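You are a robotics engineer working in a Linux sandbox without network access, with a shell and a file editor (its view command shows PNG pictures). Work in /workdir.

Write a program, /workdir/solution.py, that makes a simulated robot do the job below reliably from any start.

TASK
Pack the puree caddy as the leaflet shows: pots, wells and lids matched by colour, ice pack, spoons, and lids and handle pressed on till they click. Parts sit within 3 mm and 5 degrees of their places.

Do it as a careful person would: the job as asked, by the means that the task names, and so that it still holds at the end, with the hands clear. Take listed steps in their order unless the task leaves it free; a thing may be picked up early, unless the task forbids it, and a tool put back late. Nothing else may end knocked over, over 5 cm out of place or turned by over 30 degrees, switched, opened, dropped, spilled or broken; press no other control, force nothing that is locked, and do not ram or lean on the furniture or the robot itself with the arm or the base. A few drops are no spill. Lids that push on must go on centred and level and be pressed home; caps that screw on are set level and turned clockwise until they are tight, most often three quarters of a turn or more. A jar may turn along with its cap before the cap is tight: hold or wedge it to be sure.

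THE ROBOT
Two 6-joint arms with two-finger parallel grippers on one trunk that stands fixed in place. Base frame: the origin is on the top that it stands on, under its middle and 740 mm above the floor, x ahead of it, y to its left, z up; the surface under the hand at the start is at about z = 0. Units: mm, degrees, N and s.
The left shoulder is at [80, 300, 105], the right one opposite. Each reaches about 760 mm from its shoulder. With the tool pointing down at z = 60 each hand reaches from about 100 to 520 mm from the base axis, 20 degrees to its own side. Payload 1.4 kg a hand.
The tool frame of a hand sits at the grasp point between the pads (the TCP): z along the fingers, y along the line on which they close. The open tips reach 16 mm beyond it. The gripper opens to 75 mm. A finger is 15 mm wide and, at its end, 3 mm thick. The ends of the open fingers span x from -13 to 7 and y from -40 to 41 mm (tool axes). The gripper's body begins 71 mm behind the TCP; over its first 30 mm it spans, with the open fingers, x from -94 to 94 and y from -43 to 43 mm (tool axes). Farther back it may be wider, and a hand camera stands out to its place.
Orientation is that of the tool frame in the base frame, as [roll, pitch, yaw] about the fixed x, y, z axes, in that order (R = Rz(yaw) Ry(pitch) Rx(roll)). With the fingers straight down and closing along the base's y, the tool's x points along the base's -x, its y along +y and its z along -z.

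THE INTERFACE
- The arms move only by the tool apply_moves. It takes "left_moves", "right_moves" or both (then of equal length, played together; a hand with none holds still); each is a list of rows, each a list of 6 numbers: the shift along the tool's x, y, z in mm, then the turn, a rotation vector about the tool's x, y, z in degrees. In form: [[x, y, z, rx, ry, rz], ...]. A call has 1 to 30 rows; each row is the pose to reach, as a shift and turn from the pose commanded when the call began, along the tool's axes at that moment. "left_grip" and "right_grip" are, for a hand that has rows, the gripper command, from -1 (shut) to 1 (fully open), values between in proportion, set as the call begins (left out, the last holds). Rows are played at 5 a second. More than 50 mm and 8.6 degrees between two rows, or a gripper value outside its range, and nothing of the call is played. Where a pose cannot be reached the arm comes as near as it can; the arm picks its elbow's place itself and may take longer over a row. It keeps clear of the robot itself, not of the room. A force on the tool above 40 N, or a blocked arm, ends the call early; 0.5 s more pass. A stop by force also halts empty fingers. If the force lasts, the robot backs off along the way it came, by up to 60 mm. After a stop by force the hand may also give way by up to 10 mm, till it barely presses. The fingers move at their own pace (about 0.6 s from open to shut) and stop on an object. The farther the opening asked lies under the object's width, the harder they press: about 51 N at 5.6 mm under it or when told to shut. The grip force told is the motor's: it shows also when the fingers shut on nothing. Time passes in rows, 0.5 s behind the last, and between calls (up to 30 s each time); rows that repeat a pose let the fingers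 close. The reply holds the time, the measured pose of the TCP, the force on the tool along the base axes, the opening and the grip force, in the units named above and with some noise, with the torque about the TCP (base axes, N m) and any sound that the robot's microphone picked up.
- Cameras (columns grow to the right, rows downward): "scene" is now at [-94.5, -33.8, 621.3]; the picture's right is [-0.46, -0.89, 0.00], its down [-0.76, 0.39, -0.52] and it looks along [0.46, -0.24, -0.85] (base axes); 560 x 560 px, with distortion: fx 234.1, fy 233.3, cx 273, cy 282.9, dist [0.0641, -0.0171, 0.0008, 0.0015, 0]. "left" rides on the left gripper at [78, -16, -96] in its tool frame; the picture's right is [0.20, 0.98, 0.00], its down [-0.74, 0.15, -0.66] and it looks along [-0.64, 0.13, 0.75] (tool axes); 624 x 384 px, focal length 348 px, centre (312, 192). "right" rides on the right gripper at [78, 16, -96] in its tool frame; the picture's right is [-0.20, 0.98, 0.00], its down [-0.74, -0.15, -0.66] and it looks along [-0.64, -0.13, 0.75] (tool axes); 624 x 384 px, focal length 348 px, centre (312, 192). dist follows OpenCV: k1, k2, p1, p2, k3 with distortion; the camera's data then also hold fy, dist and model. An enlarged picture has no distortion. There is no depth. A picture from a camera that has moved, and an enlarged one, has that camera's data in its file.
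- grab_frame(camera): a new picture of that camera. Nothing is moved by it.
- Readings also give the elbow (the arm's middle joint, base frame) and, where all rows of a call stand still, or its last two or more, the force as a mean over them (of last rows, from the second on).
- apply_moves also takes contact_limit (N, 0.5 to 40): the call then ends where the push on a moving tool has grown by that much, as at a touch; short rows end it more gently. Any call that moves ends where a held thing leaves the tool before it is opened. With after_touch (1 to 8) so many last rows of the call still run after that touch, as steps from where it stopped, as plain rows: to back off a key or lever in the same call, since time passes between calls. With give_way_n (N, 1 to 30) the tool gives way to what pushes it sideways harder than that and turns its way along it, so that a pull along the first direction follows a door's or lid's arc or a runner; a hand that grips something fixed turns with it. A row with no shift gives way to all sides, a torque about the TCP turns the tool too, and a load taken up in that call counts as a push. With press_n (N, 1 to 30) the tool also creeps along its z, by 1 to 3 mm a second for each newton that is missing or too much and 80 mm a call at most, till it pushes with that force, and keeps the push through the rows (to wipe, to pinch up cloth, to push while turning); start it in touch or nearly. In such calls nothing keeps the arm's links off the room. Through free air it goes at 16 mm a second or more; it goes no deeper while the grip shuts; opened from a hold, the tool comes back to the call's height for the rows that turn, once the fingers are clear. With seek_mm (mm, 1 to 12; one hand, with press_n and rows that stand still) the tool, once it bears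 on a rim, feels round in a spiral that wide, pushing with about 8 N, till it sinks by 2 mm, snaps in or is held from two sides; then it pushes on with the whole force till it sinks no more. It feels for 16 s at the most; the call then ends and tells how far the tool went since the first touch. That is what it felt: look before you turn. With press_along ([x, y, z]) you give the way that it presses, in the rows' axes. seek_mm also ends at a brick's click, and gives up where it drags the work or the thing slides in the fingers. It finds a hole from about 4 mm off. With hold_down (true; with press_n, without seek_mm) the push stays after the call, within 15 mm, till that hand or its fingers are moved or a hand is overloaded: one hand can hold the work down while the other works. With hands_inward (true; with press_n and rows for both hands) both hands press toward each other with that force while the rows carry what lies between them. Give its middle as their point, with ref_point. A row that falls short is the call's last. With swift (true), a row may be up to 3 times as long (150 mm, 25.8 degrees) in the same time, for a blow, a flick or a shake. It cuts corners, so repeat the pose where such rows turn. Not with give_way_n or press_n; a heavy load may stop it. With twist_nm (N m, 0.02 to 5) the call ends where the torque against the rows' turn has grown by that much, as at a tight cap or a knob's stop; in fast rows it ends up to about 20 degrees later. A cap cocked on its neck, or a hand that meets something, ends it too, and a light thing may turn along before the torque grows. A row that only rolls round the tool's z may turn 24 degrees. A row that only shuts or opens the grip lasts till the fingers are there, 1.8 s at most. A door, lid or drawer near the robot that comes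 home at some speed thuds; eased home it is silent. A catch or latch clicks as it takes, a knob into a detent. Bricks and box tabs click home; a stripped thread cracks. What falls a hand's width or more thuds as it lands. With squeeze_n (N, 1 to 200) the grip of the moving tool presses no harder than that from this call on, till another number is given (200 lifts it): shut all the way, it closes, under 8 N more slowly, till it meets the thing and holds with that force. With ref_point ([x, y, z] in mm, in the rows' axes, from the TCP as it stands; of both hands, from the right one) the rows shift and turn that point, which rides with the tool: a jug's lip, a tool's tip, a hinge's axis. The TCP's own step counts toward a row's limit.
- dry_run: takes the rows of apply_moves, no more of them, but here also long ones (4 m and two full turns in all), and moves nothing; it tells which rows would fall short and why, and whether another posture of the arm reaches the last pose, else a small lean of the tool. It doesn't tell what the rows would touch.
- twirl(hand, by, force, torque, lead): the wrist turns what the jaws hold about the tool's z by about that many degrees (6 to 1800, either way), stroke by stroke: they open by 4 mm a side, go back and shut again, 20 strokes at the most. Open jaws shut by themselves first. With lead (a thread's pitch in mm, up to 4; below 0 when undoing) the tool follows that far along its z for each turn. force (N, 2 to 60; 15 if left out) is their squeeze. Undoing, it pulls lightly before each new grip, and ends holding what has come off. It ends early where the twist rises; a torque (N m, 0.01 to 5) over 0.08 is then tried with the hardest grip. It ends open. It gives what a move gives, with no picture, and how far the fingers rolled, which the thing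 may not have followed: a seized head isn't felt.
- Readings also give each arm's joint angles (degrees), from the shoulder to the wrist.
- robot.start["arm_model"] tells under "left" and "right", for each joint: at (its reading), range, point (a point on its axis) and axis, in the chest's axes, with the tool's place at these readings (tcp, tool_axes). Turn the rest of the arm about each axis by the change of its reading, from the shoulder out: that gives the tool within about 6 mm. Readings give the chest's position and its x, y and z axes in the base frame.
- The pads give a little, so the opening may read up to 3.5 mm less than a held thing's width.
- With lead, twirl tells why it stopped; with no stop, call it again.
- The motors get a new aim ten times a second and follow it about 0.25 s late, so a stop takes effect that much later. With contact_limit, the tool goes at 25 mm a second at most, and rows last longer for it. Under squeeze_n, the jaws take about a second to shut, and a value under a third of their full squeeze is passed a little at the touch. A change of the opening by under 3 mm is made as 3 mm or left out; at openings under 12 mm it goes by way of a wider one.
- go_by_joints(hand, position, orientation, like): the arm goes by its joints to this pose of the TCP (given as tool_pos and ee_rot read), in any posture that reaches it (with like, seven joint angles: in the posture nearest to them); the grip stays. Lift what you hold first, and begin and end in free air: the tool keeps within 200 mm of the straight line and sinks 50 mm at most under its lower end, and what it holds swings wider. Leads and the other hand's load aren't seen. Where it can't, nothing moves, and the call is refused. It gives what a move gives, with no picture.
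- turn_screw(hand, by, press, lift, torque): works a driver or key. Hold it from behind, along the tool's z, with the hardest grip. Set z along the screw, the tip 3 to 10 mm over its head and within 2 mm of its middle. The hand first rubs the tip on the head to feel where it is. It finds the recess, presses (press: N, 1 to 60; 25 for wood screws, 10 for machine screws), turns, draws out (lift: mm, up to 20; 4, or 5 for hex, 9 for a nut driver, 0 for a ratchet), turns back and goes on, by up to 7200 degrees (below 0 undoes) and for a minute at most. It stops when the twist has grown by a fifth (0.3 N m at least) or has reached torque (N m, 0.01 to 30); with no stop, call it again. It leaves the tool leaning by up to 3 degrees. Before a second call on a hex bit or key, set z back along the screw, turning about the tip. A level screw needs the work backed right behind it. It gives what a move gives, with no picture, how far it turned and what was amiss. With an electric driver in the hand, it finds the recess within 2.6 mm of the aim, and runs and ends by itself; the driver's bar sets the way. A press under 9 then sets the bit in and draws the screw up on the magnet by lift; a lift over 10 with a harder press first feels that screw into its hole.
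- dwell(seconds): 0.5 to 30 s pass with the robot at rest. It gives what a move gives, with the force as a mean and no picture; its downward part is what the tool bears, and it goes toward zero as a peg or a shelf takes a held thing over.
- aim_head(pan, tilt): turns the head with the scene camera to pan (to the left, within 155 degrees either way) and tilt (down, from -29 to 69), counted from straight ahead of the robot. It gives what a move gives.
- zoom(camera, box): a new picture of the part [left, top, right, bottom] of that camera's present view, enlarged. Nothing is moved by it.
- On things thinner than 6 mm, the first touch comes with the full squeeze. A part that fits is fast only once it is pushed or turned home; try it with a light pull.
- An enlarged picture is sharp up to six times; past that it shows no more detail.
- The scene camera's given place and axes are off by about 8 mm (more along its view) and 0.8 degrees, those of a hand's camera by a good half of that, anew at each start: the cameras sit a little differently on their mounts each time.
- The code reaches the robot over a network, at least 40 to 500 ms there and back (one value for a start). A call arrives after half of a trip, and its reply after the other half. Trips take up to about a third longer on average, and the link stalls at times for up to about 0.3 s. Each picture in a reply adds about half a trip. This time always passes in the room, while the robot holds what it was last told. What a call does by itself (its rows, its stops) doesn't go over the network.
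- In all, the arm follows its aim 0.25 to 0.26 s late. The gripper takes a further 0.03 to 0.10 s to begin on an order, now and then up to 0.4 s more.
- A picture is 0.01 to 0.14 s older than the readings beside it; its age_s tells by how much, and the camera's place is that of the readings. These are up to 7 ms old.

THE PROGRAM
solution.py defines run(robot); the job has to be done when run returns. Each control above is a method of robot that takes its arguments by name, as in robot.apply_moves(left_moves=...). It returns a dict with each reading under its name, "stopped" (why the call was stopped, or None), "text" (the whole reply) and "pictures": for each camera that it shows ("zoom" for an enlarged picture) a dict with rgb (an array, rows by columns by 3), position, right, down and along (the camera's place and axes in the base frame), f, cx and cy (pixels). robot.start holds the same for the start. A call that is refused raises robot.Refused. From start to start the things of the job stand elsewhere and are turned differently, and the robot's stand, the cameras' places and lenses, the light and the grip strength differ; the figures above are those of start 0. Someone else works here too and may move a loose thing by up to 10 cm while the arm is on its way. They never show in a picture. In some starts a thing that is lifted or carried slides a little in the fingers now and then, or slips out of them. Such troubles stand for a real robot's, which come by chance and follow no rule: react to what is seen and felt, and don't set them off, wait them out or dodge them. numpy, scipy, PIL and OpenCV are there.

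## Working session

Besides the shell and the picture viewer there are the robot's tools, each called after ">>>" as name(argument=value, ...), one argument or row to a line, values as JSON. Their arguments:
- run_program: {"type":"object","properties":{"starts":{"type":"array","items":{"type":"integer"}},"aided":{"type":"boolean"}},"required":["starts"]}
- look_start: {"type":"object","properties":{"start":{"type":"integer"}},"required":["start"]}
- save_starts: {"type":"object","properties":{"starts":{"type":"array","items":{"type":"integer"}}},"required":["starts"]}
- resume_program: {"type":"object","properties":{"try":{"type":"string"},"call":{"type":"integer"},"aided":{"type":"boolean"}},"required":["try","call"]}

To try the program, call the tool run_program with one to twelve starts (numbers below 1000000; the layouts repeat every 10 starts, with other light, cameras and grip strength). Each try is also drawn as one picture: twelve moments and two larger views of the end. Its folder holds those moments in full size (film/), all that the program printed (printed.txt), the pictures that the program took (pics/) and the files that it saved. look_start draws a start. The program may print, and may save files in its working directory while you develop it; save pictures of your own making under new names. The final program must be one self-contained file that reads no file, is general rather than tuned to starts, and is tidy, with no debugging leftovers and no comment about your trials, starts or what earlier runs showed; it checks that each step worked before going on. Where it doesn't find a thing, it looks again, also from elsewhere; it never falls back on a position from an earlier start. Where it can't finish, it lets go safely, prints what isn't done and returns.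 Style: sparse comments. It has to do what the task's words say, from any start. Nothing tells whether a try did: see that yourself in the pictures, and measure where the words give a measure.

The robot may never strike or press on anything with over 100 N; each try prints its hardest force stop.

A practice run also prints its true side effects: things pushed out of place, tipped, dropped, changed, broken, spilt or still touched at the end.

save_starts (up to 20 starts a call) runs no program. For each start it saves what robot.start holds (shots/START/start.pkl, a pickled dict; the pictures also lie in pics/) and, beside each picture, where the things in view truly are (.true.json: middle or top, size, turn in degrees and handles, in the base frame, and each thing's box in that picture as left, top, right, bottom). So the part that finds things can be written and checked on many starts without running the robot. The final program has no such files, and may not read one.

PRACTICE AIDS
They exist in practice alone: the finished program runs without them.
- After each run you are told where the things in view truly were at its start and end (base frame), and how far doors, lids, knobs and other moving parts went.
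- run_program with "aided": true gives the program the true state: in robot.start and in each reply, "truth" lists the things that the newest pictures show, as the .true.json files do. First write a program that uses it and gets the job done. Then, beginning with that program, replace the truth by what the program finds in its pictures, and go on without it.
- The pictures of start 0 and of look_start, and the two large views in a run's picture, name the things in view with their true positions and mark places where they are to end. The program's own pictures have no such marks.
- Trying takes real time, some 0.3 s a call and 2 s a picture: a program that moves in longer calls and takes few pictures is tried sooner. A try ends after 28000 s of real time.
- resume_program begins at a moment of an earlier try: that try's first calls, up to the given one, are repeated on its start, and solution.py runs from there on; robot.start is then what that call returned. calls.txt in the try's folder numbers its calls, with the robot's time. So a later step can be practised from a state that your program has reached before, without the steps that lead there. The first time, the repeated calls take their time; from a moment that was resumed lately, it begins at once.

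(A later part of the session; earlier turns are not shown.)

```bash
cd /workdir; cat src/h_job.py
```

```text
# ---------------------------------------------------------------- the job

# Where the hand stands while parts are looked for: position and yaw.
LOOKOUTS = [((240, -500, 150), -20), ((300, -50, 140), 20), ((320, 50, 150), 40),
            ((290, -410, 160), 20), ((320, -240, 170), 0)]
# Offsets with which a part is offered to its seat, one after the other.
OFFERS = [(0, 0), (0, 0), (1.2, -0.9), (-1.2, 0.9), (0.9, 1.2), (-0.9, -1.2), (2.4, -1.8), (-2.4, 1.8)]


class Job:
    def __init__(self, robot):
        self.robot = robot
        self.arm = Arm(robot)
        self.sight = Sight(robot, self.arm)
        self.plan = Planner(self.arm, self.sight)
        self.free = 0        # the force read with nothing touched
        self.gripped = 0     # how wide the carried part is between the fingers
        self.origin = None   # where it may be put back
        self.spots = []      # where pots have stood

    def check(self, stop=None):
        """Raises if the carried part is gone or the last move was stopped."""
        arm, part = self.arm, self.sight.carried
        if stop:
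            arm.play([arm.command] * 4)
        if part is not None and arm.width < self.gripped - 4.5:
            self.sight.carried = part.pose = None
            raise Trouble(f"the {part.name} slipped out of the fingers")
        if part is not None:
            part.pose = part.last_held = arm.pose @ self.sight.held
        if stop:
            raise Trouble(stop)

    def visit(self, T):
        """Takes the empty hand to a pose if there is room and a way; tells whether it did."""
        room = clearance(hand_solids(T, self.arm.width), self.sight.solids() + FURNITURE)
        if room < 12 or self.arm.kin.margin(T) < 0:
            return False
        try:
            self.check(self.plan.travel(T))
        except Trouble:
            return False
        return True

    def tour(self):
        """Calibrates by looking at the caddy from many sides; returns how often it showed, or 0 if it has moved."""
        sight, sightings = self.sight, []
        for k, (x, y, z, yaw, lean) in enumerate(TOUR, 1):
            sighting = self.visit(hand_pose(sight.caddy[:3, 3] * [1, 1, 0] + [x, y, z], yaw, lean)) and sight.sighting()
            if sighting:
                sightings.append(sighting)
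            if not sighting or k in (1, 3, 6, 10, len(TOUR)):
                before = sight.caddy
                sight.track_caddy()
                if norm(gap(before, sight.caddy)) > 1.5:
                    return 0
                if sightings:
                    sight.calibrate(sightings)
        return len(sightings)

    def reach_in(self, hand, distance, width):
        """Lines the open fingers up at a distance from a pose, then moves them straight there, feeling for a touch."""
        arm = self.arm
        backs = [*np.arange(distance, 2, -5), 2, 2]
        before, *way = [self.plan.eased(hand @ pose([0, 0, -back]), (0, 0, 12)) for back in backs]
        self.check(arm.move(before, width=width))
        if arm.settle(before, tolerance=1.5, tries=15) > 4:
            raise Trouble("the fingers would not line up")
        trail = arm.command @ inv(arm.pose)
        self.check(arm.play([trail @ T for T in way], contact_limit=18))
        arm.settle(hand, tolerance=1)

    def slide_caddy(self, by):
        """Slides the empty caddy away from the robot, by the web between its far wells."""
        arm, sight = self.arm, self.sight
        hold = hand_pose(apply(sight.caddy, [0, 42, 4]), yaw_of(sight.caddy) + 90)
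        self.check(self.plan.travel(raised(hold, 45)))
        self.reach_in(hold, 22, 75)
        arm.grip(0, squeeze_n=25)
        if arm.width > 25:
            arm.settle(pose([by, 0, 0]) @ hold, tolerance=2, tries=int(by / 3))
        arm.grip(70, squeeze_n=200)
        self.back_off()
        sight.track_caddy()

    def prepare(self):
        sight = self.sight
        for pan in (0, 0, 12, -12, 25, -25):
            if pan:
                sight.turn_head(pan)
            if sight.find_caddy():
                break
        else:
            raise Trouble("the caddy was not found")
        sight.survey(by_hand=False)
        for _ in range(6):
            sightings = self.tour()
            nearest_hole = apply(sight.caddy, [100, -52, 0]) - self.arm.kin.base
            cramped_by = max(272 - sight.caddy[0, 3], 172 - norm(nearest_hole[:2]))
            if sightings >= 4 and cramped_by > 22:
                self.slide_caddy(cramped_by)
            elif sightings >= 8:
                return self.search(sight.parts)
        raise Trouble("the caddy did not show well enough to calibrate on")

    def search(self, parts):
        """Looks from place to place till these parts have shown."""
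        here = self.arm.pose[:3, 3]
        for lookout in [None] + sorted(LOOKOUTS, key=lambda lookout: norm(lookout[0] - here)):
            if all(part.pose is not None for part in parts):
                return
            if lookout is None or self.visit(self.plan.eased(hand_pose(*lookout))):
                self.sight.survey()

    def lifted(self, hand, height):
        """A hand pose with the carried part raised, and tipped about its foot where the arm's reach demands."""
        return self.plan.eased(raised(hand, height), self.sight.held[:3, 3])

    def lift(self, hand, height):
        """Draws the carried part straight up from where that hand pose holds it."""
        arm = self.arm
        for _ in range(15):
            risen = arm.pose[2, 3] - hand[2, 3]
            if risen > height:
                return
            self.check(arm.steer(self.lifted(hand, risen + 6), self.sight.held[:3, 3], 6))
        raise Trouble(f"the {self.sight.carried.name} is stuck")

    def look_round(self, part, turns):
        """The hand camera's views of a part from several sides."""
        over = apply(part.pose, part.flank.middle)
        over[2] = max(135, 2 * over[2] - part.floor(part.pose) + 45)
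        hands = [self.plan.eased(hand_pose(over, bearing(over - self.arm.kin.base) + turn)) for turn in turns]
        return [self.sight.hand_view() for hand in hands if self.visit(hand)]

    def examine(self, part, view):
        """Measures from close by how a part lies that the head camera has shown; tells whether it is there."""
        views = [view] + self.look_round(part, (-60, 0, 60))
        part.pose = self.sight.measure_fallen(part, views)
        if part.pose is not None:
            self.sight.check_neighbours(part, views)
        return part.pose is not None

    def find_fallen(self, part):
        for lookout in LOOKOUTS[:3]:
            self.visit(self.plan.eased(hand_pose(*lookout)))
            for view, part.pose in self.sight.spot_fallen(part):
                if self.examine(part, view):
                    return

    def stand_up(self, part):
        """Sets a fallen part on its foot, or down in a way from which that can be done next."""
        arm, sight, plan = self.arm, self.sight, self.plan
        try:
            hand, rest = plan.choose_righting(part, self.spots + list(apply(sight.caddy, [[-88, 0, 0], [88, 0, 0]])))
            self.check(plan.travel(plan.eased(hand @ BACK)))
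            self.reach_in(hand, 35, part.width + 14)
            self.take_hold(part, rest)
        except Trouble:
            part.pose = None
            raise
        self.lift(arm.pose, 30)
        self.put_back()
        self.examine(part, sight.scene_view(part.pose[:3, 3], 190))

    def locate(self, part):
        """Finds a part that was lost. A pot is looked for now standing first, now lying anyhow."""
        part.losses += 1
        if isinstance(part, Pot) and part.losses % 2:
            self.search([part])
        if part.pose is None and isinstance(part, Rightable):
            self.find_fallen(part)
        self.search([part])
        if part.pose is None:
            raise Trouble(f"the {part.name} was not found")

    def recover(self, part):
        """Finds a part that was lost, stands it up if it lies, and looks at it from all sides, as for a label."""
        sight, part.sunk = self.sight, 0
        for _ in range(5):
            if part.pose is None:
                self.locate(part)
            if part.fallen:
                self.stand_up(part)
                continue
            views = self.look_round(part, (-105, 105, 0)) + [sight.scene_view(part.pose[:3, 3], 200)]
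            if sight.find_again(part, views):
                return
            part.pose = None
        raise Trouble(f"the {part.name} would not stand")

    def take_hold(self, part, origin):
        arm, sight = self.arm, self.sight
        arm.grip(0, squeeze_n=part.squeeze)
        if abs(arm.width - part.width + 1) > 3.5:
            raise Trouble(f"the fingers did not close on the {part.name}")
        sight.carried, sight.held = part, inv(arm.pose) @ part.pose
        self.gripped, self.origin = part.width, origin

    def pick(self, part):
        """Takes a part and lifts it; returns the turn it is to have in its seat."""
        arm, sight, plan = self.arm, self.sight, self.plan
        arm.grip(min(75, part.width + 30), squeeze_n=200)
        for _ in range(6):
            if isinstance(part, Rightable) and (part.pose is None or part.fallen):
                self.recover(part)
            elif part.pose is None:
                self.locate(part)
            side, twist = plan.choose_grasp(part)
            if side is None:
                part.pose = None
                raise Trouble(f"there is no room to take the {part.name}")
            self.check(plan.travel(plan.eased(part.grasp(part.pose, *side) @ BACK)))
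            if sight.check_round(part):
                break
        else:
            raise Trouble(f"the {part.name} was not where it had shown")

        def grasp():
            yaw, lean = side
            return part.grasp(part.pose, yaw if part.round else yaw + wrap(yaw_of(part.pose) - yaw, 180), lean)

        self.reach_in(grasp(), 23 + part.height - part.grip - part.bite, part.width + 14)
        planned, close = part.pose, [sight.hand_view(part)]
        shown = (sight.find(part, close, planned, least=0.25)
                 or filled(close, part.look, planned, sight.screens(part, planned)) > 0.7)
        if not shown or norm(gap(planned, part.pose)[:3]) > 5:
            raise Trouble(f"the {part.name} is not between the fingers")
        arm.settle(grasp(), tolerance=0.8)
        self.take_hold(part, part.pose)
        if clearance(part.solids(raised(part.pose, 8)), [(CADDY, sight.caddy)]) < 0.5:
            part.sunk = part.depth
        if part.sunk:
            self.lift(arm.pose, part.sunk - 2)
        elif isinstance(part, Pot):
            self.spots.append(part.pose[:3, 3])
        self.check(arm.play([raised(arm.command, z) for z in (4, 10, 16, 16)]))
        with contextlib.suppress(Trouble):  # it is measured again over the caddy
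            sight.measure_held([sight.hand_view(part), sight.scene_view(apply(part.pose, part.look.middle), 120)])
        return twist

    def seat(self, part, twist):
        T = self.sight.caddy @ part.seat @ upright([0, 0, 0], twist)
        if isinstance(part, Lid):
            T[:2, 3] = apply(part.pot.pose, UP * 50)[:2]
        return T

    def line_up(self, part, twist):
        """Brings the carried part to above its seat; returns the hand's pose with it seated."""
        arm, sight = self.arm, self.sight
        for _ in range(5):
            planned = self.seat(part, twist) @ inv(sight.held)
            above = self.lifted(pose(part.hover) @ planned, part.depth + 12)
            self.check(self.plan.travel(above))
            arm.settle(above, sight.held[:3, 3], 1.5)
            self.check()
            sight.measure_held(sight.caddy_views())
            seated = self.seat(part, twist) @ inv(sight.held)
            if norm(gap(planned, seated)) < 5:
                if any(part.hover):
                    self.check(arm.move(self.lifted(seated, part.depth + 8), speed=40))
                return seated
        raise Trouble(f"the {part.name} would not line up")

    def lower(self, seated, start):
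        """Lowers the carried part from a height till it bears; tells whether that is with the hand at seated."""
        arm, foot = self.arm, self.sight.held[:3, 3]
        arm.settle(self.lifted(seated, start), foot)
        self.check()
        self.check(arm.steer(self.lifted(seated, start), foot, -2.5))
        self.free = arm.force[2]
        for _ in range(25):
            height, push = (apply(arm.pose, foot) - apply(seated, foot))[2], arm.force[2] - self.free
            if push > (4 if height < 3 else 13) or height < -5:
                break
            if push < 4:
                self.check(arm.steer(self.lifted(seated, height - 3), foot, -np.clip(height - 1, 2, 4)))
            else:
                self.check(arm.play([raised(arm.command, -1.5)] * 2))
        return abs(height) < 3.5

    def press(self, snaps):
        """Pushes down ever harder till a snap is heard."""
        arm = self.arm
        for _ in range(22):
            if arm.snaps > snaps or arm.force[2] > 37 or arm.play([raised(arm.command, -1.2)] * 2):
                break
        return arm.snaps > snaps

    def ease_off(self):
        self.arm.play([raised(self.arm.command, max(0, self.arm.force[2] - self.free - 2) / 2.8)] * 2)

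    def put(self, part, twist):
        arm = self.arm
        for x, y in OFFERS:
            seated = pose([x, y, 0]) @ self.line_up(part, twist)
            snaps = arm.snaps
            home = self.lower(seated, part.depth + 4) and (not part.clicks or self.press(snaps))
            self.ease_off()
            if home:
                break
            self.lift(seated, part.depth + 6)
        else:
            raise Trouble(f"the {part.name} would not go home")
        self.let_go(part)

    def put_back(self):
        """Sets the carried part down outside its seat."""
        part, hand = self.sight.carried, self.origin @ inv(self.sight.held)
        self.check(self.plan.travel(self.lifted(hand, part.sunk + 18)))
        self.lower(hand, part.sunk + 11)
        self.ease_off()
        self.let_go(part)
        if tilt_of(self.origin) < 45:
            part.pose = upright([*part.pose[:2, 3], part.floor(self.origin)], yaw_of(part.pose))

    def let_go(self, part):
        arm = self.arm
        part.pose, self.sight.carried = arm.pose @ self.sight.held, None
        arm.grip(self.gripped + 12, squeeze_n=200)
        self.back_off()

    def back_off(self):
        start = self.arm.pose
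        self.arm.move(start @ pose([0, 0, -28]), self.plan.eased(start @ BACK), speed=80)

    def measure_seated(self, part, twist):
        """How far a part shows off its seat, or None if it does not show there."""
        views, screens = self.sight.caddy_views(), self.sight.solids(part)
        seat, middle = self.seat(part, twist), pose(part.look.middle)
        T, share, _ = fit_outline(views, part.look, seat, [3, 3, 3, 2, 2, 0 if part.round else 2], screens=screens)
        if share < 0.55:
            return None
        miss = gap(seat @ middle, T @ middle)
        part.pose = upright(seat[:3, 3] + miss[:3] * [1, 1, 0], yaw_of(part.pose if part.round else T))
        if isinstance(part, Pot):
            part.votes = 0
            if part.read_label(views, screens[1:]) is None:  # the caddy hides no label, so it faces away
                part.pose = upright(part.pose[:3, 3], yaw_of(self.seat(part, 180)))
            miss[5] = wrap(yaw_of(part.pose) - yaw_of(self.seat(part, 0)))
        return miss

    def inspect(self, part, twist):
        """Makes sure by sight that a part sits in its place; in doubt, looks again from elsewhere."""
        here = self.arm.pose
        part.pose = upright(self.seat(part, twist)[:3, 3], yaw_of(part.pose))
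        for shift in (None, (25, 30, 15), (25, -30, 15)):
            if shift:
                self.visit(self.plan.eased(pose(shift) @ here))
            miss = self.measure_seated(part, twist)
            if miss is not None and norm(miss[:3]) < 3 and norm(miss[3:]) < 4:
                return
        if miss is None:
            seat, part.pose = part.pose, None
            self.sight.survey()
            if part.pose is not None and norm(gap(seat, part.pose)[:3]) > 20:
                raise Trouble(f"the {part.name} has left its place")
            part.pose = seat
        elif part.retakes and not part.clicks:
            part.sunk, part.retakes = part.depth, part.retakes - 1
            raise Trouble(f"the {part.name} sits askew")
        print(f"The {part.name} went home by feel, but the pictures do not confirm its place.")

    def pack(self, part):
        twist = 0
        for _ in range(7):
            try:
                if self.sight.carried is not None and not part.sunk:
                    self.put_back()
                if self.sight.carried is None:
                    twist = self.pick(part)
                self.put(part, twist)
                self.inspect(part, twist)
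                part.packed = True
                return
            except (Trouble, self.robot.Refused) as trouble:
                print(f"Trying again: {trouble}.")
                if self.sight.carried is None:
                    self.arm.grip(min(75, part.width + 14), squeeze_n=200)
                    self.back_off()
        raise Trouble(f"the {part.name} could not be packed")

    def work(self):
        self.prepare()
        far, near = (part for part in self.sight.parts if isinstance(part, Spoon))
        for part in self.sight.parts:
            if part is far and far.pose is not None and near.pose is not None:
                near.pose, far.pose = sorted((far.pose, near.pose), key=lambda T: norm(T[:3, 3] - self.arm.kin.base))
            self.pack(part)

    def stand_clear(self):
        """Empties the hand, if need be, and takes it away from the work."""
        if self.sight.carried is not None:
            try:
                self.put_back()
            except Trouble:
                if self.sight.carried is not None:
                    self.arm.play([raised(self.arm.command, -z) for z in range(5, 250, 5)], contact_limit=15)
                    self.let_go(self.sight.carried)
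        if self.sight.caddy is not None:
            any(self.visit(self.plan.eased(hand_pose(*lookout))) for lookout in LOOKOUTS)
```

```bash
cd /workdir; cat src/a_geometry.py src/b_arm.py
```

```text
"""Packs the puree caddy with the right arm: pots, lids, ice pack, spoons, handle.

The arm and both cameras are first calibrated on the caddy's coloured rings. Each part is then
measured by fitting its outline to pictures: where it stands, in the fingers, and in its place.
Lengths are in mm and angles in degrees; poses are 4x4 matrices in a frame level with the table.
"""
import contextlib
import itertools

import cv2
import numpy as np
from numpy.linalg import inv, norm
from scipy.ndimage import gaussian_filter1d
from scipy.optimize import least_squares, nnls
from scipy.spatial import ConvexHull
from scipy.spatial.transform import Rotation

UP = np.array([0.0, 0.0, 1.0])
FINGERS_DOWN = np.diag([-1.0, 1.0, -1.0])


class Trouble(Exception):
    """A step did not work."""


# ---------------------------------------------------------------- geometry

def rot(vector):
    return cv2.Rodrigues(np.radians(np.asarray(vector, float)))[0]


def rotvec(R):
    return Rotation.from_matrix(R).as_rotvec(degrees=True)


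def pose(p=(0, 0, 0), R=np.eye(3)):
    T = np.eye(4)
    T[:3, :3], T[:3, 3] = R, p
    return T


def upright(p, yaw=0.0):
    return pose(p, rot(UP * yaw))


def tipped(p, tilt, toward):
    """Leaning by tilt, with its z toward a bearing."""
    return upright(p, toward) @ pose(R=rot([0, tilt, 0]))


def apply(T, points):
    return np.asarray(points, float) @ T[:3, :3].T + T[:3, 3]


def nudge(T, x):
    """T shifted by x[:3] and turned about its own origin by x[3:], both in the outer axes."""
    return pose(T[:3, 3] + x[:3], rot(x[3:]) @ T[:3, :3])


def gap(A, B):
    """The nudge that takes A to B."""
    return np.r_[B[:3, 3] - A[:3, 3], rotvec(B[:3, :3] @ A[:3, :3].T)]


def raised(T, height):
    return pose(UP * height) @ T


def bearing(vector):
    return np.degrees(np.arctan2(vector[1], vector[0]))


def yaw_of(T):
    return bearing(T[:, 0])


def tilt_of(T):
    return np.degrees(np.arccos(np.clip(T[2, 2], -1, 1)))


def wrap(angle, period=360.0):
    return (angle + period / 2) % period - period / 2


def hand_pose(p, yaw, lean=0.0):
    """Fingers down, the camera looking along yaw, the tips leaning that way too."""
    return from_hand_angles(np.r_[p, 0, -lean, yaw])


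def hand_angles(T):
    """A hand pose as position, swing and yaw; straight lines in these never pass the wrist's stop."""
    R = T[:3, :3] @ FINGERS_DOWN
    z, w = Rotation.from_matrix(R).as_quat()[2:]
    yaw = wrap(2 * np.degrees(np.arctan2(z, w)))
    return np.r_[T[:3, 3], rotvec(rot(-UP * yaw) @ R)[:2], yaw]


def from_hand_angles(x):
    return pose(x[:3], rot(UP * x[5]) @ rot([x[3], x[4], 0]) @ FINGERS_DOWN)


def circle(radius, z=0.0, count=48):
    a = np.linspace(0, 2 * np.pi, count, endpoint=False)
    return np.c_[radius * np.cos(a), radius * np.sin(a), np.full(count, z)]


def turned(*profile, count=48):
    """Vertices of a body of revolution, from (radius, z) pairs."""
    return np.vstack([circle(r, z, count) for r, z in profile])


def block(x, y, z, rounding=0.0):
    """Vertices of a box over three (low, high) ranges."""
    corners = np.array(list(itertools.product(*[(a + rounding, b - rounding) for a, b in (x, y, z)])), float)
    if not rounding:
        return corners
    ball = turned(*[(np.cos(a), np.sin(a)) for a in np.radians(np.arange(-90, 91, 30))], count=12)
    return (corners[:, None] + rounding * ball).reshape(-1, 3)


def rod(a, b, radius):
    """Vertices of a cylinder between two points of the x-z plane."""
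    a, b = np.array([a[0], 0, a[1]]), np.array([b[0], 0, b[1]])
    ring = circle(radius, count=24) @ rot([0, np.degrees(np.arctan2(*(b - a)[::2])), 0]).T
    return np.vstack([a + ring, b + ring])


class Solid:
    """A convex body."""

    def __init__(self, vertices):
        hull = ConvexHull(vertices)
        self.vertices = vertices[hull.vertices]
        self.faces = np.unique(hull.equations.round(4), axis=0)
        self.middle = np.r_[(vertices.min(0) + vertices.max(0)) / 2, 1]
        self.radius = norm(vertices - self.middle[:3], axis=1).max()

    def hides(self, points, eye, grow):
        """Which of the points the body hides from the eye."""
        start = points @ self.faces[:, :3].T + self.faces[:, 3] - grow
        rate = (eye - points) @ self.faces[:, :3].T
        cross = -start / np.where(abs(rate) < 1e-9, 1e-9, rate)
        enter = np.where(rate <= -1e-9, cross, 0).max(1).clip(0)
        leave = np.where(rate > -1e-9, cross, 1).min(1)
        return enter < leave


def clearance(these, those, enough=20.0):
    """The least distance between two lists of placed solids."""
    these, those = ([apply(T, solid.vertices) for solid, T in group] for group in (these, those))
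    boxes = np.array([[b.min(0), b.max(0)] for b in those])
    for a in these:
        apart = norm(np.maximum(boxes[:, 0] - a.max(0), a.min(0) - boxes[:, 1]).clip(0), axis=1)
        for i in np.argsort(apart):
            if apart[i] >= enough:
                break
            first = np.arange(len(a) + len(those[i])) < len(a)
            weights = np.vstack([np.vstack([a - a[0], a[0] - those[i]]).T, 2e3 * first, 2e3 * ~first])
            enough = min(enough, nnls(weights, np.array([0, 0, 0, 2e3, 2e3]), maxiter=5000)[1])
    return enough


# ---------------------------------------------------------------- the arm

# Sections through a finger: z, the range in x, and its thickness.
FINGER = [(16, -12, 6, 3), (-2, -32, 6, 9), (-20, -60, 7, 15), (-46, -92, 7, 23), (-70, -94, 7, 25)]
FINGERS = [Solid(np.vstack([block((a, b), (0, side * thick), (z, z)) for z, a, b, thick in FINGER[i:i + 3]]))
           for side in (1, -1) for i in (0, 2)]
PALM = Solid(block((-94, 7), (-45, 45), (-150, -58)))
CAMERA = Solid(block((68, 102), (-1, 33), (-121, -87)))


def hand_solids(T, width):
    sides = [T @ pose([0, side * width / 2, 0]) for side in (1, 1, -1, -1)]
    return list(zip(FINGERS, sides)) + [(PALM, T), (CAMERA, T)]


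class Kinematics:
    """The right arm's joints, and how far the true hand lies from where it is read."""

    # Base height and tilt, offsets of joints 2-6, their sag per N m, the camera's mount.
    PRIOR = np.array([0, 0.2, -1.1] + [0] * 5 + [0.06, 0.03, 0.5, 0.7, 0.3] + [0] * 6, float)
    SPREAD = np.array([8, 0.5, 0.6, 1, 1, 2, 2, 2.5] + [0.05, 0.08, 0.25, 0.3, 0.3] + [4] * 3 + [0.6] * 3)
    WEIGHTS = 9.81e-3 * np.array([1.3, 1.0, 0.4, 0.4, 0.7])

    def __init__(self, start):
        model = start["arm_model"]["right"]
        chest = pose(start["chest position"], np.array(start["chest axes"]).T)
        self.used = [i for i, axis in enumerate(model["axis"]) if any(axis)]
        axes = np.array(model["axis"])[self.used] @ chest[:3, :3].T
        self.axes = axes / norm(axes, axis=1, keepdims=True)
        self.points = apply(chest, np.array(model["point"])[self.used])
        self.at = np.array(model["at"])[self.used]
        self.low, self.high = np.array(model["range"])[self.used].T
        self.home = chest @ pose(model["tcp"], Rotation.from_matrix(np.array(model["tool_axes"]).T).as_matrix())
        self.base = self.points[0]
        self.values = self.PRIOR.copy()

    def chain(self, q):
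        T, axes, points = np.eye(4), [], []
        for axis, point, angle in zip(self.axes, self.points, q - self.at):
            axes.append(T[:3, :3] @ axis)
            points.append(apply(T, point))
            R = rot(axis * angle)
            T = T @ pose(point - R @ point, R)
        return T @ self.home, np.array(axes), np.array(points)

    def jacobian(self, q):
        T, axes, points = self.chain(q)
        return T, np.vstack([np.radians(np.cross(axes, T[:3, 3] - points)).T, axes.T])

    def error(self, q, values=None):
        """The transform from a read pose to the true one."""
        v = self.values if values is None else values
        T, axes, p = self.chain(q)
        masses = np.array([(p[1] + p[2]) / 2, (p[2] + p[3]) / 2, p[4], p[5], apply(T, [0, 0, -90])])
        torque = np.array([np.cross(self.WEIGHTS[i:] @ (masses[i:] - p[i + 1]), -UP) @ axes[i + 1] for i in range(5)])
        bent = self.chain(q + np.r_[0, v[3:8] + v[8:13] * torque])[0]
        pivot = pose(self.base + [220, 60, 0])
        return pivot @ pose(UP * v[0], rot([v[1], v[2], 0])) @ inv(pivot) @ bent @ inv(T)

    def mount(self, values=None):
        v = self.values if values is None else values
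        return pose(v[13:16], rot(v[16:19]))

    def fit(self, records, target):
        """Fits the errors, and the place of a level target, to its poses as the hand camera saw them."""
        noise = np.array([0.35, 0.35, 0.35, 0.12, 0.12, 0.12])

        def placed(x):
            return upright([x[0], x[1], target[2, 3]], x[2])

        def misses(x):
            return np.array([gap(placed(x), self.error(q, x[3:]) @ given @ self.mount(x[3:]) @ seen)
                             for q, given, seen in records])

        start = np.r_[target[:2, 3], yaw_of(target), self.values]
        x = least_squares(lambda x: np.r_[(misses(x) / noise).ravel(), (x[3:] - self.PRIOR) / self.SPREAD,
                                          (x[:3] - start[:3]) / [8, 8, 1.5]], start, method="lm", max_nfev=150).x
        self.values = x[3:]
        return placed(x)

    def solve(self, T):
        """Joint readings that put the true hand at T, or None; joint limits are not applied."""
        towards = bearing(T[:3, 3] - self.base)
        q = np.array([towards, 10, 100, 65, 90, wrap(towards - yaw_of(T) - 180)])
        target = T
        for _ in range(30):
            now, J = self.jacobian(q)
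            miss = gap(now, target)
            if norm(miss) < 0.02:
                if target is not T:
                    return q
                target = inv(self.error(q)) @ T
                continue
            step = np.linalg.solve(J.T @ J + 1e-3 * np.eye(6), J.T @ miss)
            q = q + step * min(1, 25 / abs(step).max())
        return None

    def margin(self, T, joints=6):
        """Degrees left to the nearest limit of the first so many joints, with the hand at T."""
        q = self.solve(T)
        if q is None:
            return -90.0
        return min(np.minimum(q - self.low, self.high - q)[:joints].min(), q[2] - 28)


class Arm:
    """Moves the right hand to true poses."""

    def __init__(self, robot):
        self.robot = robot
        self.kin = Kinematics(robot.start)
        self.snaps = 0
        self.take(robot.start)
        self.command, self.command_known, self.short = self.read, True, False

    def take(self, reply):
        self.reply = reply
        self.snaps += "heard: snap" in reply.get("text", "")
        R = Rotation.from_euler("xyz", reply["right_ee_rot"], degrees=True).as_matrix()
        self.read = pose(reply["right_tool_pos"], R)
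        self.q = np.array(reply["right_joint angles"])[self.kin.used]
        self.width = reply["right_width"]
        self.force = np.array(reply.get("right_mean force", reply["right_wrist_force"]))

    @property
    def pose(self):
        return self.kin.error(self.q) @ self.read

    def as_read(self, T):
        q = self.kin.solve(T)
        return inv(self.kin.error(self.q if q is None else q)) @ T

    def rows(self, commands):
        steps = [inv(self.command) @ C for C in commands]
        return [[float(x) for x in np.r_[S[:3, 3], rotvec(S[:3, :3])]] for S in steps]

    def meets_body(self, T):
        """Whether the robot's own body keeps the hand from a pose, or from pressing down there."""
        out = (T[:3, 3] - self.kin.base) * [1, 1, 0]
        if norm(out) > 230:
            return False
        way = [self.as_read(pose(out / norm(out) * x + UP * z) @ T) for x, z in ((60, 90), (-10, -16))]
        return "body" in self.robot.dry_run(right_moves=self.rows(way))["text"]

    def play(self, commands, width=None, **options):
        """Plays commanded poses; returns why it was stopped, or None. A row that falls short ends it too."""
        if width is not None:
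            options["right_grip"] = float(np.clip(width / 37.5 - 1, -1, 1))
        for i in range(0, len(commands), 30):
            self.take(self.robot.apply_moves(right_moves=self.rows(commands[i:i + 30]), **options))
            self.command = commands[i:i + 30][-1]
            astray = norm(gap(self.read, self.command)[:3]) > 9 + norm(self.force) / 2.5
            self.short = "out of reach" in self.reply["text"] or astray and not self.reply["stopped"]
            if self.reply["stopped"] or self.short:
                self.command, self.command_known = self.read, not self.short
                return self.reply["stopped"]
        return None

    def reset_command(self):
        """Commands the present pose outright, as rows that fell short leave the commanded one unknown."""
        if not self.command_known:
            here, reply = self.read, self.reply
            with contextlib.suppress(self.robot.Refused):
                self.take(self.robot.go_by_joints(hand="right", position=reply["right_tool_pos"],
                                                  orientation=reply["right_ee_rot"], like=reply["right_joint angles"]))
                self.command, self.command_known = here, True

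    def move(self, *targets, speed=150, **options):
        """Straight lines through the targets, easing in and out."""
        knots = np.array([hand_angles(T) for T in [self.command] + [self.as_read(T) for T in targets]])
        legs = np.diff(knots, axis=0)
        rows = np.maximum(norm(legs[:, :3], axis=1) / (speed / 5), norm(legs[:, 3:], axis=1) / 6.5) + 1e-3
        ends = np.r_[0, np.cumsum(rows)]
        pace = np.ones(int(np.ceil(ends[-1])) + (ends[-1] > 0.5))
        pace[[0, -1]] = 0.5
        commands = [from_hand_angles([np.interp(s, ends, column) for column in knots.T])
                    for s in np.cumsum(pace) / pace.sum() * ends[-1]]
        return self.play(commands + commands[-1:], **options)

    def steer(self, T, point, rise=None, **options):
        """One step that works the trailing joints toward T, judged at a point that rides with the hand."""
        ride = pose(point)
        miss = gap(self.pose @ ride, T @ ride)
        miss[:3] *= 0.7 * min(1, 6 / (norm(miss[:3 if rise is None else 2]) + 1e-9))
        miss[3:] *= 0.5 * min(1, 4 / (norm(miss[3:]) + 1e-9))
        if rise is not None:
            miss[2] = rise
        return self.play([nudge(self.command @ ride, miss) @ inv(ride)] * 2, **options)

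    def settle(self, T, point=(0, 0, 0), tolerance=0.6, tries=10):
        """Steers till the hand is at T; returns how far off it is left."""
        for left in range(tries, -1, -1):
            miss = gap(self.pose @ pose(point), T @ pose(point))
            there = norm(miss[:3] * [1, 1, 0.6]) < tolerance and norm(miss[3:]) < tolerance + 0.3
            if there or not left or self.steer(T, point):
                return norm(miss[:3])

    def grip(self, width, **options):
        self.play([self.command] * 5, width=width, **options)

    def solids(self):
        """The hand and the links, roughly."""
        joints = self.kin.chain(self.q)[2]
        ball = block((-45, 45), (-45, 45), (-45, 45), 40)
        links = [(Solid(np.vstack([ball + a, ball + b])), np.eye(4)) for a, b in zip(joints, joints[1:])]
        return hand_solids(self.pose, self.width) + links
```

```bash
cd /workdir; cat src/d_caddy.py src/e_parts.py src/g_plan.py src/i_run.py
```

```text
# ---------------------------------------------------------------- the caddy

DECK = 30.0
WELLS = np.array([[-42, 50, 0], [42, 50, 0], [-42, -50, 0], [42, -50, 0]], float)
RING = 29.5
HUES = {"orange": (1, -0.3, -0.7), "green": (-0.3, 1, -0.7), "purple": (0.3, -1, 0.7), "yellow": (0.6, 0.4, -1)}
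BARE = np.array([[[x, y, 0] for x in (-104, -92, -80, 0, 80) for y in (-72, -60, -32, -22, 22, 32, 60, 72)]], float)
# Where the hand looks at the caddy from to calibrate: shift from its middle, height, yaw and lean.
TOUR = [(-80, -130, 130, 50, 0), (-60, -80, 80, 45, -8), (-10, -110, 100, 90, 18), (10, -60, 110, 90, 0),
        (45, -30, 85, 95, -10), (0, -30, 100, 60, 15), (-40, -20, 75, 25, 0), (-80, 0, 145, 0, 0),
        (-60, 0, 70, 0, -12), (-50, 0, 100, 0, 22), (-30, 40, 85, -40, 0), (45, 40, 90, -85, -10),
        (25, 60, 95, -80, 18), (40, 140, 125, -65, 0), (20, 100, 130, -62, 18), (-40, 110, 120, -45, 15)]


def match_caddy(view, near, reach, turn):
    """Coarse pose of the caddy's deck within reach and turn of a guess."""
    step = 2.0

    def grid(half):
        x, y = np.meshgrid(np.arange(-half[0], half[0] + 1, step), np.arange(-half[1], half[1] + 1, step))
        return np.dstack([x, y, 0 * x])

    g = grid((128, 94))
    template = (abs(g[..., 0]) < 118) & (abs(g[..., 1]) < 85) & ~((abs(g[..., 0]) < 56) & (abs(g[..., 1]) < 11))
    for well in WELLS:
        template &= norm(g - well, axis=2) > RING
    template = cv2.GaussianBlur(template.astype(np.float32), (0, 0), 1)
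    area = grid((128 + reach, 94 + reach))
    best = (-1, near)
    for angle in np.arange(-turn, turn + 1, 2.0):
        T = nudge(near, np.r_[0, 0, 0, 0, 0, angle])
        c = view.colours(apply(T, area))
        seen = ~np.isnan(c[..., 0])
        if seen.sum() < 2000:
            continue
        pale = np.minimum(c[..., 0], c[..., 2]) - 0.3 * abs(c[..., 0] - c[..., 1])
        pale = np.where(seen, pale, pale[seen].mean()).astype(np.float32)
        _, score, _, (i, j) = cv2.minMaxLoc(cv2.matchTemplate(pale, template, cv2.TM_CCOEFF_NORMED))
        if score > best[0]:
            best = (score, T @ pose([i * step - reach, j * step - reach, 0]))
    return best[1]


def deck_colour(view, caddy):
    c = view.colours(apply(caddy, BARE))[0]
    c = c[~np.isnan(c[:, 0])]
    if len(c) < 6:
        return view.white
    white = np.median(c[c[:, 2] >= np.percentile(c[:, 2], 60)], axis=0)
    return np.where(white > 250, 255 + 15 * (white > 250).sum(), white)


def ring_colours(view, caddy):
    """The colour of each well's ring."""
    scores = []
    for well in WELLS:
        c = view.colours(apply(caddy, well + np.array([circle(r) for r in np.arange(24, 35, 0.5)]))) / view.white
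        chroma = np.nan_to_num(c - c.mean(2, keepdims=True))
        tint = np.median(chroma[norm(chroma, axis=2).argmax(0), np.arange(48)], axis=0)
        scores.append({name: tint @ hue / norm(hue) / (norm(tint) + 1e-6) for name, hue in HUES.items()})
    return max(itertools.permutations(HUES), key=lambda names: sum(s[n] for s, n in zip(scores, names)))


def caddy_look(colours):
    corners = [turned((12, -DECK), (12, 0)) + [x, y, 0] for x in (-106, 106) for y in (-73, 73)]
    rings = [(circle(31) + well, colour) for well, colour in zip(WELLS, colours)]
    holes = [(circle(6, -1.5, 24) + [x, y, 0], "dark") for x, y in ((100, 52), (100, -52), (82, 0), (-82, 0))]
    return Look([(np.vstack(corners), "grey")] + rings + holes, "each")


# ---------------------------------------------------------------- the parts

class Part:
    """A loose part. Its frame stands at the middle of its foot, and the fingers close along its y."""

    round = False           # may be held from any side
    clicks = False
    squeeze = 200
    retakes = 1             # how often it may be taken out again to set it straight
    may_tip = 28            # while it is carried
    hover = (0, 0, 0)       # where it is lined up, from just over its seat
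    twists = ((0, 0),)      # turns it may have in its seat, each with a cost
    leans = range(0, 41, 5)
    turns = (0,)            # turns at which it is looked for
    floors = (0, 9, 14, 30)

    def __init__(self, name, look, bodies, seat):
        self.name, self.look, self.seat = name, look, pose(seat)
        self.bodies = [Solid(vertices) for vertices in bodies]
        self.height = max(vertices[:, 2].max() for vertices in bodies)
        self.pose = self.last_held = None
        self.packed, self.losses = False, 0

    def solids(self, T=None):
        return [(body, self.pose if T is None else T) for body in self.bodies]

    def floor(self, T):
        return min(apply(T, body.vertices)[:, 2].min() for body in self.bodies)

    def grasp(self, T, yaw, lean):
        """The hand's pose that holds the part when it stands at T."""
        hand = hand_pose(apply(T, UP * self.grip), yaw, lean) @ pose([3, 0, -self.bite])
        return raised(hand, max(0, self.floor(T) + 1.5 - apply(hand, [[6, 0, 16], [-12, 0, 16]])[:, 2].min()))


class Rightable(Part):
    """A part that can be stood up again if it has fallen over. Its flank is how it shows however it lies."""

    @property
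    def fallen(self):
        return tilt_of(self.pose) > 14

    def resting(self, T):
        """The pose with the part turned as T and its middle over T's origin, which it just reaches down to."""
        centred = T @ pose(-self.flank.middle)
        return raised(centred, T[2, 3] - self.floor(centred))

    def flipped(self, T, axis):
        return T @ pose(self.flank.middle, rot(180 * np.array(axis))) @ pose(-self.flank.middle)


# grip: height of the hold; bite: how far beyond the TCP that lies; depth: how far the part goes into its seat;
# foot, sunk: the height it stands at on its board, and how deep in a holder.

class Pot(Rightable):
    width, grip, bite, depth, foot, sunk = 50, 41, 5, 24, 14, 0
    round, squeeze, retakes = True, 25, 3
    floors = (*Part.floors, DECK - depth)
    twists = [(turn, abs(turn)) for turn in range(-160, 181, 20)]

    def __init__(self, tint, well):
        puree = Look([(circle(23.8, 43.9), tint), (circle(23, 50), tint)], "overlap")
        super().__init__(f"{tint} pot", puree, [turned((25, 0), (25, 50), count=24)], well - UP * self.depth)
        self.flank = Look([(turned((23.3, 2), (23.3, 44)), f"{tint} wall")])
        self.votes = 0

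    @property
    def may_tip(self):
        return 40 if self.fallen else 10

    @property
    def ground(self):
        return apply(self.pose, UP * self.grip)[2] - 21

    def lying(self, middle):
        """Poses round a point that cover the ways in which the pot may have fallen, its two ends not told apart."""
        ways = [(tilt, toward) for tilt, span in ((0, 1), (45, 360), (90, 180)) for toward in range(0, span, 30)]
        return [tipped(middle, *way) @ pose(-self.flank.middle) for way in ways]

    def mouth(self, view, T, screens):
        """How much the top of the pot at T looks the part: a clear rim round bare puree."""
        rim = next(self.flank.outline(view, T))[0]
        rim = rim[(rim[:, 2] > 43) & view.shows(apply(T, rim + UP * 11), screens)]
        eye = apply(inv(T), view.T[:3, 3]) - UP * self.height
        score = filled([view], self.look, T, screens) * np.clip(eye[2] / norm(eye), 0, 0.5)
        if len(rim):
            c = view.colours(apply(T, [rim + UP * 3, rim + UP * 11])) / view.white + 0.01
            paleness = np.nan_to_num(c.min(2) / c.max(2)).mean(1)
            score += paleness[0] - paleness[1]
        return score

    def way_up(self, views, T, screens):
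        """T or the pose end for end, whichever has its mouth where one shows; None if neither has."""
        ends, self.votes = [T, self.flipped(T, (1, 0, 0))], 0
        mouths = [sum(self.mouth(view, end, screens) for view in views) for end in ends]
        T = ends[np.argmax(mouths)]
        return tipped(T[:3, 3], tilt_of(T), bearing(T[:, 2])) if max(mouths) > 0.25 else None

    def rightings(self, spots, base):
        """Holds on the fallen pot, and poses to let go of it in, each with a cost.

        It is set on its foot or, failing that, laid down with its mouth toward the arm, held by its ends if need be.
        """
        flanks = [(down / 10, self.grasp(self.pose @ pose(-UP * down), yaw_of(self.pose) + turn, lean))
                  for down, turn, lean in itertools.product((0, 9, 18, 27), (0, 180), range(-55, 56, 5))]
        side = self.pose @ pose(UP * self.height / 2, rot([0, -90, 0]))
        ends = [(abs(lean) / 10, side @ hand_pose(UP * 20, turn, lean))
                for turn, lean in itertools.product((90, -90), range(-30, 31, 10))]
        ways = list(itertools.product(spots, range(0, 360, 20)))
        yield flanks, [((tilt / 7) ** 2, self.resting(tipped(spot, tilt, toward)))
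                       for tilt in (0, 8, 16, 24) for spot, toward in ways]
        yield flanks + ends, [((wrap(toward - bearing(base - spot)) / 30) ** 2, self.resting(tipped(spot, 90, toward)))
                              for spot, toward in ways if spot[2] < DECK - 5]

    def read_label(self, views, screens):
        """Turns the pose to where the label has shown so far; returns that turn, or None if it has not shown."""
        self.votes = ends, edge = 0.8 * self.votes + sum(label_votes(view, self.pose, screens) for view in views)
        best = (edge + 10 * ends).argmax()
        if edge[best] < 2.5 or ends[best] < 0.15:
            return None
        self.pose, self.votes = self.pose @ upright([0, 0, 0], best), np.roll(self.votes, -best, 1)
        return wrap(best)


class Lid(Part):
    width, grip, bite, depth, foot, sunk = 56, 7, 10.5, 7, 9, 0
    round, clicks, squeeze = True, True, 40
    hover = (-12, 0, 0)  # toward the cameras
    floors = (*Part.floors, 56)
    twists = [(turn, 0) for turn in range(0, 360, 20)]

    def __init__(self, tint, pot):
        look = Look([(turned((28, 0), (28, 10.4), (27.1, 12)), tint)])
        super().__init__(f"{tint} lid", look, [turned((28, 0), (28, 12), count=24)], apply(pot.seat, UP * 43))
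        self.pot = pot


class IcePack(Rightable):
    grip, bite, depth, foot, sunk = 50, 3, 24, 4, 10
    turns, floors = range(-18, 19, 6), (4, 14)
    hover = (0, 0, 31)  # above the lids
    twists = ((0, 0), (180, 100))

    def __init__(self):
        self.flank = Look([(block((-55, 55), (-9.3, 9.3), (0, 61.5), 4.5), "blue")])
        super().__init__("ice pack", self.flank, [block((-55, 55), (-9.5, 9.5), (0, 62))], -UP * self.depth)

    @property
    def flat(self):
        return self.pose is not None and abs(self.pose[2, 1]) > 0.7

    @property
    def width(self):
        return 62 if self.flat else 19

    @property
    def ground(self):
        return self.floor(self.pose) - 4

    def lying(self, middle):
        """Poses round a point with the pack upright, flat or on an end."""
        return [upright(middle, yaw) @ pose([0, 0, 0], rot(turn)) @ pose(-self.flank.middle)
                for turn in ([0, 0, 0], [90, 0, 0], [0, 90, 0]) for yaw in range(0, 180, 15)]

    def way_up(self, views, T, screens):
        """Of the four poses that look like T, the one least turned from how the pack was last held."""
        before = np.eye(4) if self.last_held is None else self.last_held
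        return min([T] + [self.flipped(T, axis) for axis in np.eye(3)], key=lambda A: norm(gap(before, A)[3:]))

    def rightings(self, spots, base):
        """As for a pot. A pack that lies flat is first stood on an end, so that the fingers can get at its faces."""
        across = bearing(self.pose[:, 2 if self.flat else 1])
        holds = [(0, self.grasp(self.pose @ pose([x, 0, z - self.grip]), across + turn, lean))
                 for x, z in itertools.product((-38, 38), (31,) if self.flat else (40,))
                 for turn, lean in itertools.product((90, -90), range(-60, 61, 5))]
        yield holds, [(0, self.resting(upright(spot, yaw) @ pose([0, 0, 0], rot([0, tilt, 0]))))
                      for tilt in ((90, -90) if self.flat else (0,)) for yaw in range(0, 360, 15)
                      for spot in spots if spot[2] < DECK - 5]


class Spoon(Part):
    width, grip, bite, depth, foot, sunk = 7, 103, 3, 24, 11, 22
    floors = (11,)
    twists = ((0, 0), (180, 100))

    def __init__(self, name, y):
        ball = turned(*[(np.cos(a), np.sin(a)) for a in np.radians(np.arange(-75, 76, 30))], count=12)
        bowl = ball * [11, 3.5, 15] + UP * 104
        shaft = [turned((5.5, 0), (5.5, 30), count=24), turned((5.5, 28), (6.5, 38), (6.5, 72), (4, 90), count=24)]
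        look = Look([(piece, "red") for piece in shaft] + [(bowl, None)])
        super().__init__(name, look, shaft + [bowl], (100, y, -self.depth))


class Handle(Part):
    width, grip, bite, depth, foot, sunk = 18, 106, -12, 20, 13, 20
    turns, floors = range(-12, 13, 4), (13,)
    clicks, leans = True, range(-15, 41, 5)
    twists = ((0, 0), (180, 100))

    def __init__(self):
        bend = [(60 + 22 * np.cos(a), 84 + 22 * np.sin(a)) for a in np.radians([0, 30, 60, 90])]
        line = [(82, 22)] + bend + [(44, 106)]
        collar, peg = rod((82, 20), (82, 23), 9.3), rod((82, 0), (82, 21), 5)
        half = [rod(a, b, 6) for a, b in zip(line, line[1:])] + [collar, peg]
        pieces = half + [piece * [-1, 1, 1] for piece in half] + [block((-45, 45), (-9, 9), (98, 114), 2.5)]
        super().__init__("handle", Look([(piece, "grey") for piece in pieces]), pieces, -UP * self.depth)


class Rack:
    """The block that holds the spoons and the handle; its pose is that of the handle in it."""

    body, pose = Solid(block((-102, 102), (-62, 20), (-13, 20))), None

    def solids(self):
        return [(self.body, self.pose)]


BOARDS = 14  # the highest top that parts are laid out on
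PUREES = {"orange": "carrot", "green": "pea", "purple": "plum", "yellow": "banana"}
CADDY = Solid(block((-118, 118), (-85, 85), (-DECK, 0)))
TABLE = Solid(block((-200, 900), (-1000, 600), (-60, 0)))
# Kept clear of: the leaflet's stand, the bin beside the work and the arm's own foot.
FURNITURE = [(Solid(vertices), np.eye(4)) for vertices in (
    np.vstack([block((480, 800), (-530, -50), (0, 1)), block((590, 800), (-530, -50), (0, 280))]),
    block((150, 450), (-900, -625), (0, 100)), turned((48, 0), (48, 165), count=16) + [60, -300, 0])]


def list_parts(colours):
    """The parts in the leaflet's order, for wells of these colours."""
    pots = [Pot(PUREES[colour], well) for colour, well in zip(colours, WELLS)]
    lids = [Lid(colour, pot) for colour, pot in zip(colours, pots)]
    return pots + lids + [IcePack(), Spoon("far spoon", 52), Spoon("near spoon", -52), Handle()]


def level(z):
    """Everything below a height."""
    return [(TABLE, pose(UP * z))]


# ---------------------------------------------------------------- grasps and routes

BACK = pose([10, 0, -55])  # where the hand stands off from a hold


class Planner:
    def __init__(self, arm, sight):
        self.arm, self.kin, self.sight = arm, arm.kin, sight

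    def moving(self, T, width):
        solids = hand_solids(T, width)
        return solids if self.sight.carried is None else solids + self.sight.carried.solids(T @ self.sight.held)

    def strain(self, T, width, around, slack=0):
        """How awkward a hand pose is: near other things, or near a joint's limit that it may pass by slack."""
        room = clearance(hand_solids(T, width), around, 12)
        margin = self.kin.margin(T) if room > 2.5 and abs(hand_angles(T)[5]) < 170 else -90
        return np.inf if margin < 1 - slack else ((12 - room) / 3) ** 2 + (max(0, 9 - margin) / 3) ** 2

    def has_way_in(self, T, width, around):
        return clearance(hand_solids(self.eased(T @ BACK), width), around, 3) > 2

    def choose_grasp(self, part):
        """The easiest hold (yaw and lean) both for where the part stands and for its seat, and its twist there."""
        around = self.sight.solids(part) + FURNITURE
        places = [(part.pose, part.sunk + 20), (self.sight.caddy @ part.seat, part.depth + 12)]
        costs = {}

        def hand(place, turn, lean):
            return part.grasp(places[place][0], yaw_of(places[place][0]) + turn, lean)

        def cost(*hold):
            if hold not in costs:
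                T = hand(*hold)
                costs[hold] = self.strain(T, part.width + 14, around)
                costs[hold] += (wrap(hand_angles(T)[5] - bearing(T[:3, 3] - self.kin.base)) / 70) ** 2
                if costs[hold] < np.inf:
                    costs[hold] += self.strain(raised(T, places[hold[0]][1]), part.width, around, min(part.may_tip, 8))
            return costs[hold]

        turns = range(0, 360, 10 if part.round else 180)
        while True:
            least, best = np.inf, None
            for lean, turn, (twist, extra) in itertools.product(part.leans, turns, part.twists):
                holds, total = [(0, turn, lean), (1, (turn + twist) % 360, lean)], (lean / 16) ** 2 + extra
                for hold in holds:
                    total += cost(*hold) if total < least else 0
                if total < least:
                    least, best = total, (holds, (yaw_of(part.pose) + turn, lean), twist)
            if best is None:
                return None, None
            barred = {hold: np.inf for hold in best[0] if self.arm.meets_body(hand(*hold))}
            if not self.has_way_in(hand(*best[0][0]), min(75, part.width + 30), around):
                barred[best[0][0]] = np.inf
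            if not barred:
                return best[1:]
            costs.update(barred)

    def choose_righting(self, part, spots):
        """The easiest hold on a fallen part, and the pose on one of the spots to let go of it in."""
        around = self.sight.solids(part) + FURNITURE

        def cost(T, floor, held):
            if T[2, 2] > -0.4 or clearance(hand_solids(T, 0)[4:], level(BOARDS) + part.solids(held), 5) < 4:
                return np.inf
            strain = self.strain(T, part.width + 14, around + level(floor))
            return strain if strain == np.inf else strain + self.strain(raised(T, 30), part.width, around, 6)

        for holds, rests in part.rightings(spots, self.kin.base):
            least, best = np.inf, None
            rests = [(extra, T) for extra, T in rests if clearance(part.solids(raised(T, 10)), around, 9) > 8]
            holds = [(extra + cost(hand, min(BOARDS, part.ground), part.pose), hand) for extra, hand in holds]
            for first, hand in sorted(holds, key=lambda item: item[0]):
                if first + 4 >= least or not self.has_way_in(hand, 75, around) or self.arm.meets_body(hand):
                    continue
                for extra, T in rests:
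                    there = T @ inv(part.pose) @ hand
                    total = first + extra + ((hand_angles(there) - hand_angles(hand))[5] / 90) ** 2
                    total += cost(there, part.floor(T), T) if total + 4 < least else np.inf
                    if total < least and not self.arm.meets_body(there):
                        least, best = total, (hand, T)
            if best is not None:
                return best
        raise Trouble(f"there is no room to stand the {part.name} up")

    def eased(self, T, point=(0, 0, 0)):
        """T with the fingers tipped outward, about a point of the hand, just enough to be within reach."""
        axis = np.cross(T[:3, 3] - self.kin.base, UP)
        limit = 40 if self.sight.carried is None else self.sight.carried.may_tip
        eased, angle, margin = T, 0, self.kin.margin(T, 4)
        while angle < limit and margin < 2.5:
            angle = min(angle + min(3 - margin, 8), limit)
            further = nudge(T @ pose(point), np.r_[0, 0, 0, angle * axis / norm(axis)]) @ inv(pose(point))
            before, margin = margin, self.kin.margin(further, 4)
            if margin < before:
                break
            eased = further
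        return eased

    def travel(self, target):
        """Goes to a hand pose by the shortest route that keeps clear of everything; returns what stopped it."""
        arm = self.arm
        arm.reset_command()
        around = self.sight.solids(self.sight.carried) + FURNITURE + level(BOARDS if self.sight.carried else 0)
        start = arm.pose
        if norm(gap(start, target)) < 8:
            return arm.move(target)

        def room(T):
            return clearance(self.moving(T, arm.width), around, 18)

        def via(T, height, radius):
            out = (T[:3, 3] - self.kin.base) * [1, 1, 0]
            return pose(UP * max(0, height - T[2, 3]) - out * max(0, 1 - radius / norm(out))) @ T

        def shortfall(T):
            free, (begin, end) = room(T), (norm(T[:3, 3] - E[:3, 3]) for E in (start, target))
            if free < 0.5 and (rooms[0] > 0.5 or begin > 40) or (margin := self.kin.margin(T)) < -5:
                return np.inf
            return min(18, rooms[0] - 1 + 0.3 * begin, rooms[1] - 1 + 0.3 * end) - free - 3 * min(0, margin + 1)

        routes = [[start, via(start, height, radius), via(target, height, radius), target]
                  for height in (0, 90, 110, 130, 150, 170, 190, 215, 240) for radius in (600, 400, 360, 320, 270)]
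        routes = {round(sum(norm(gap(a, b)[:3]) for a, b in zip(r, r[1:])), 3): r for r in routes}
        rooms, least, best = (room(start), room(target)), np.inf, None
        for _, route in sorted(routes.items()):
            knots, short, way = [hand_angles(T) for T in route], 0, []
            for x in np.vstack([np.linspace(a, b, 2 + int(norm(b - a) / 15))[1:] for a, b in zip(knots, knots[1:])]):
                way.append(self.eased(from_hand_angles(x)))
                short = max(short, shortfall(way[-1]))
                if short >= least:
                    break
            else:
                least, best = short - 1, way
                if short < 1:
                    break
        if best is None:
            raise Trouble("there is no free way for the hand")
        return arm.move(*best) or (norm(gap(arm.pose, best[-1])) > 18 and "the hand fell short of its goal")



def run(robot):
    job = Job(robot)
    for stage in (job.work, job.stand_clear):
        try:
            stage()
        except Exception as trouble:  # whatever went wrong, the hand is still to be emptied
            print(f"Stopped: {trouble}.")
    left = [part.name for part in job.sight.parts if not part.packed] if job.sight.parts else ["everything"]
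    print(f"Not packed: {', '.join(left)}." if left else "The caddy is packed.")
```

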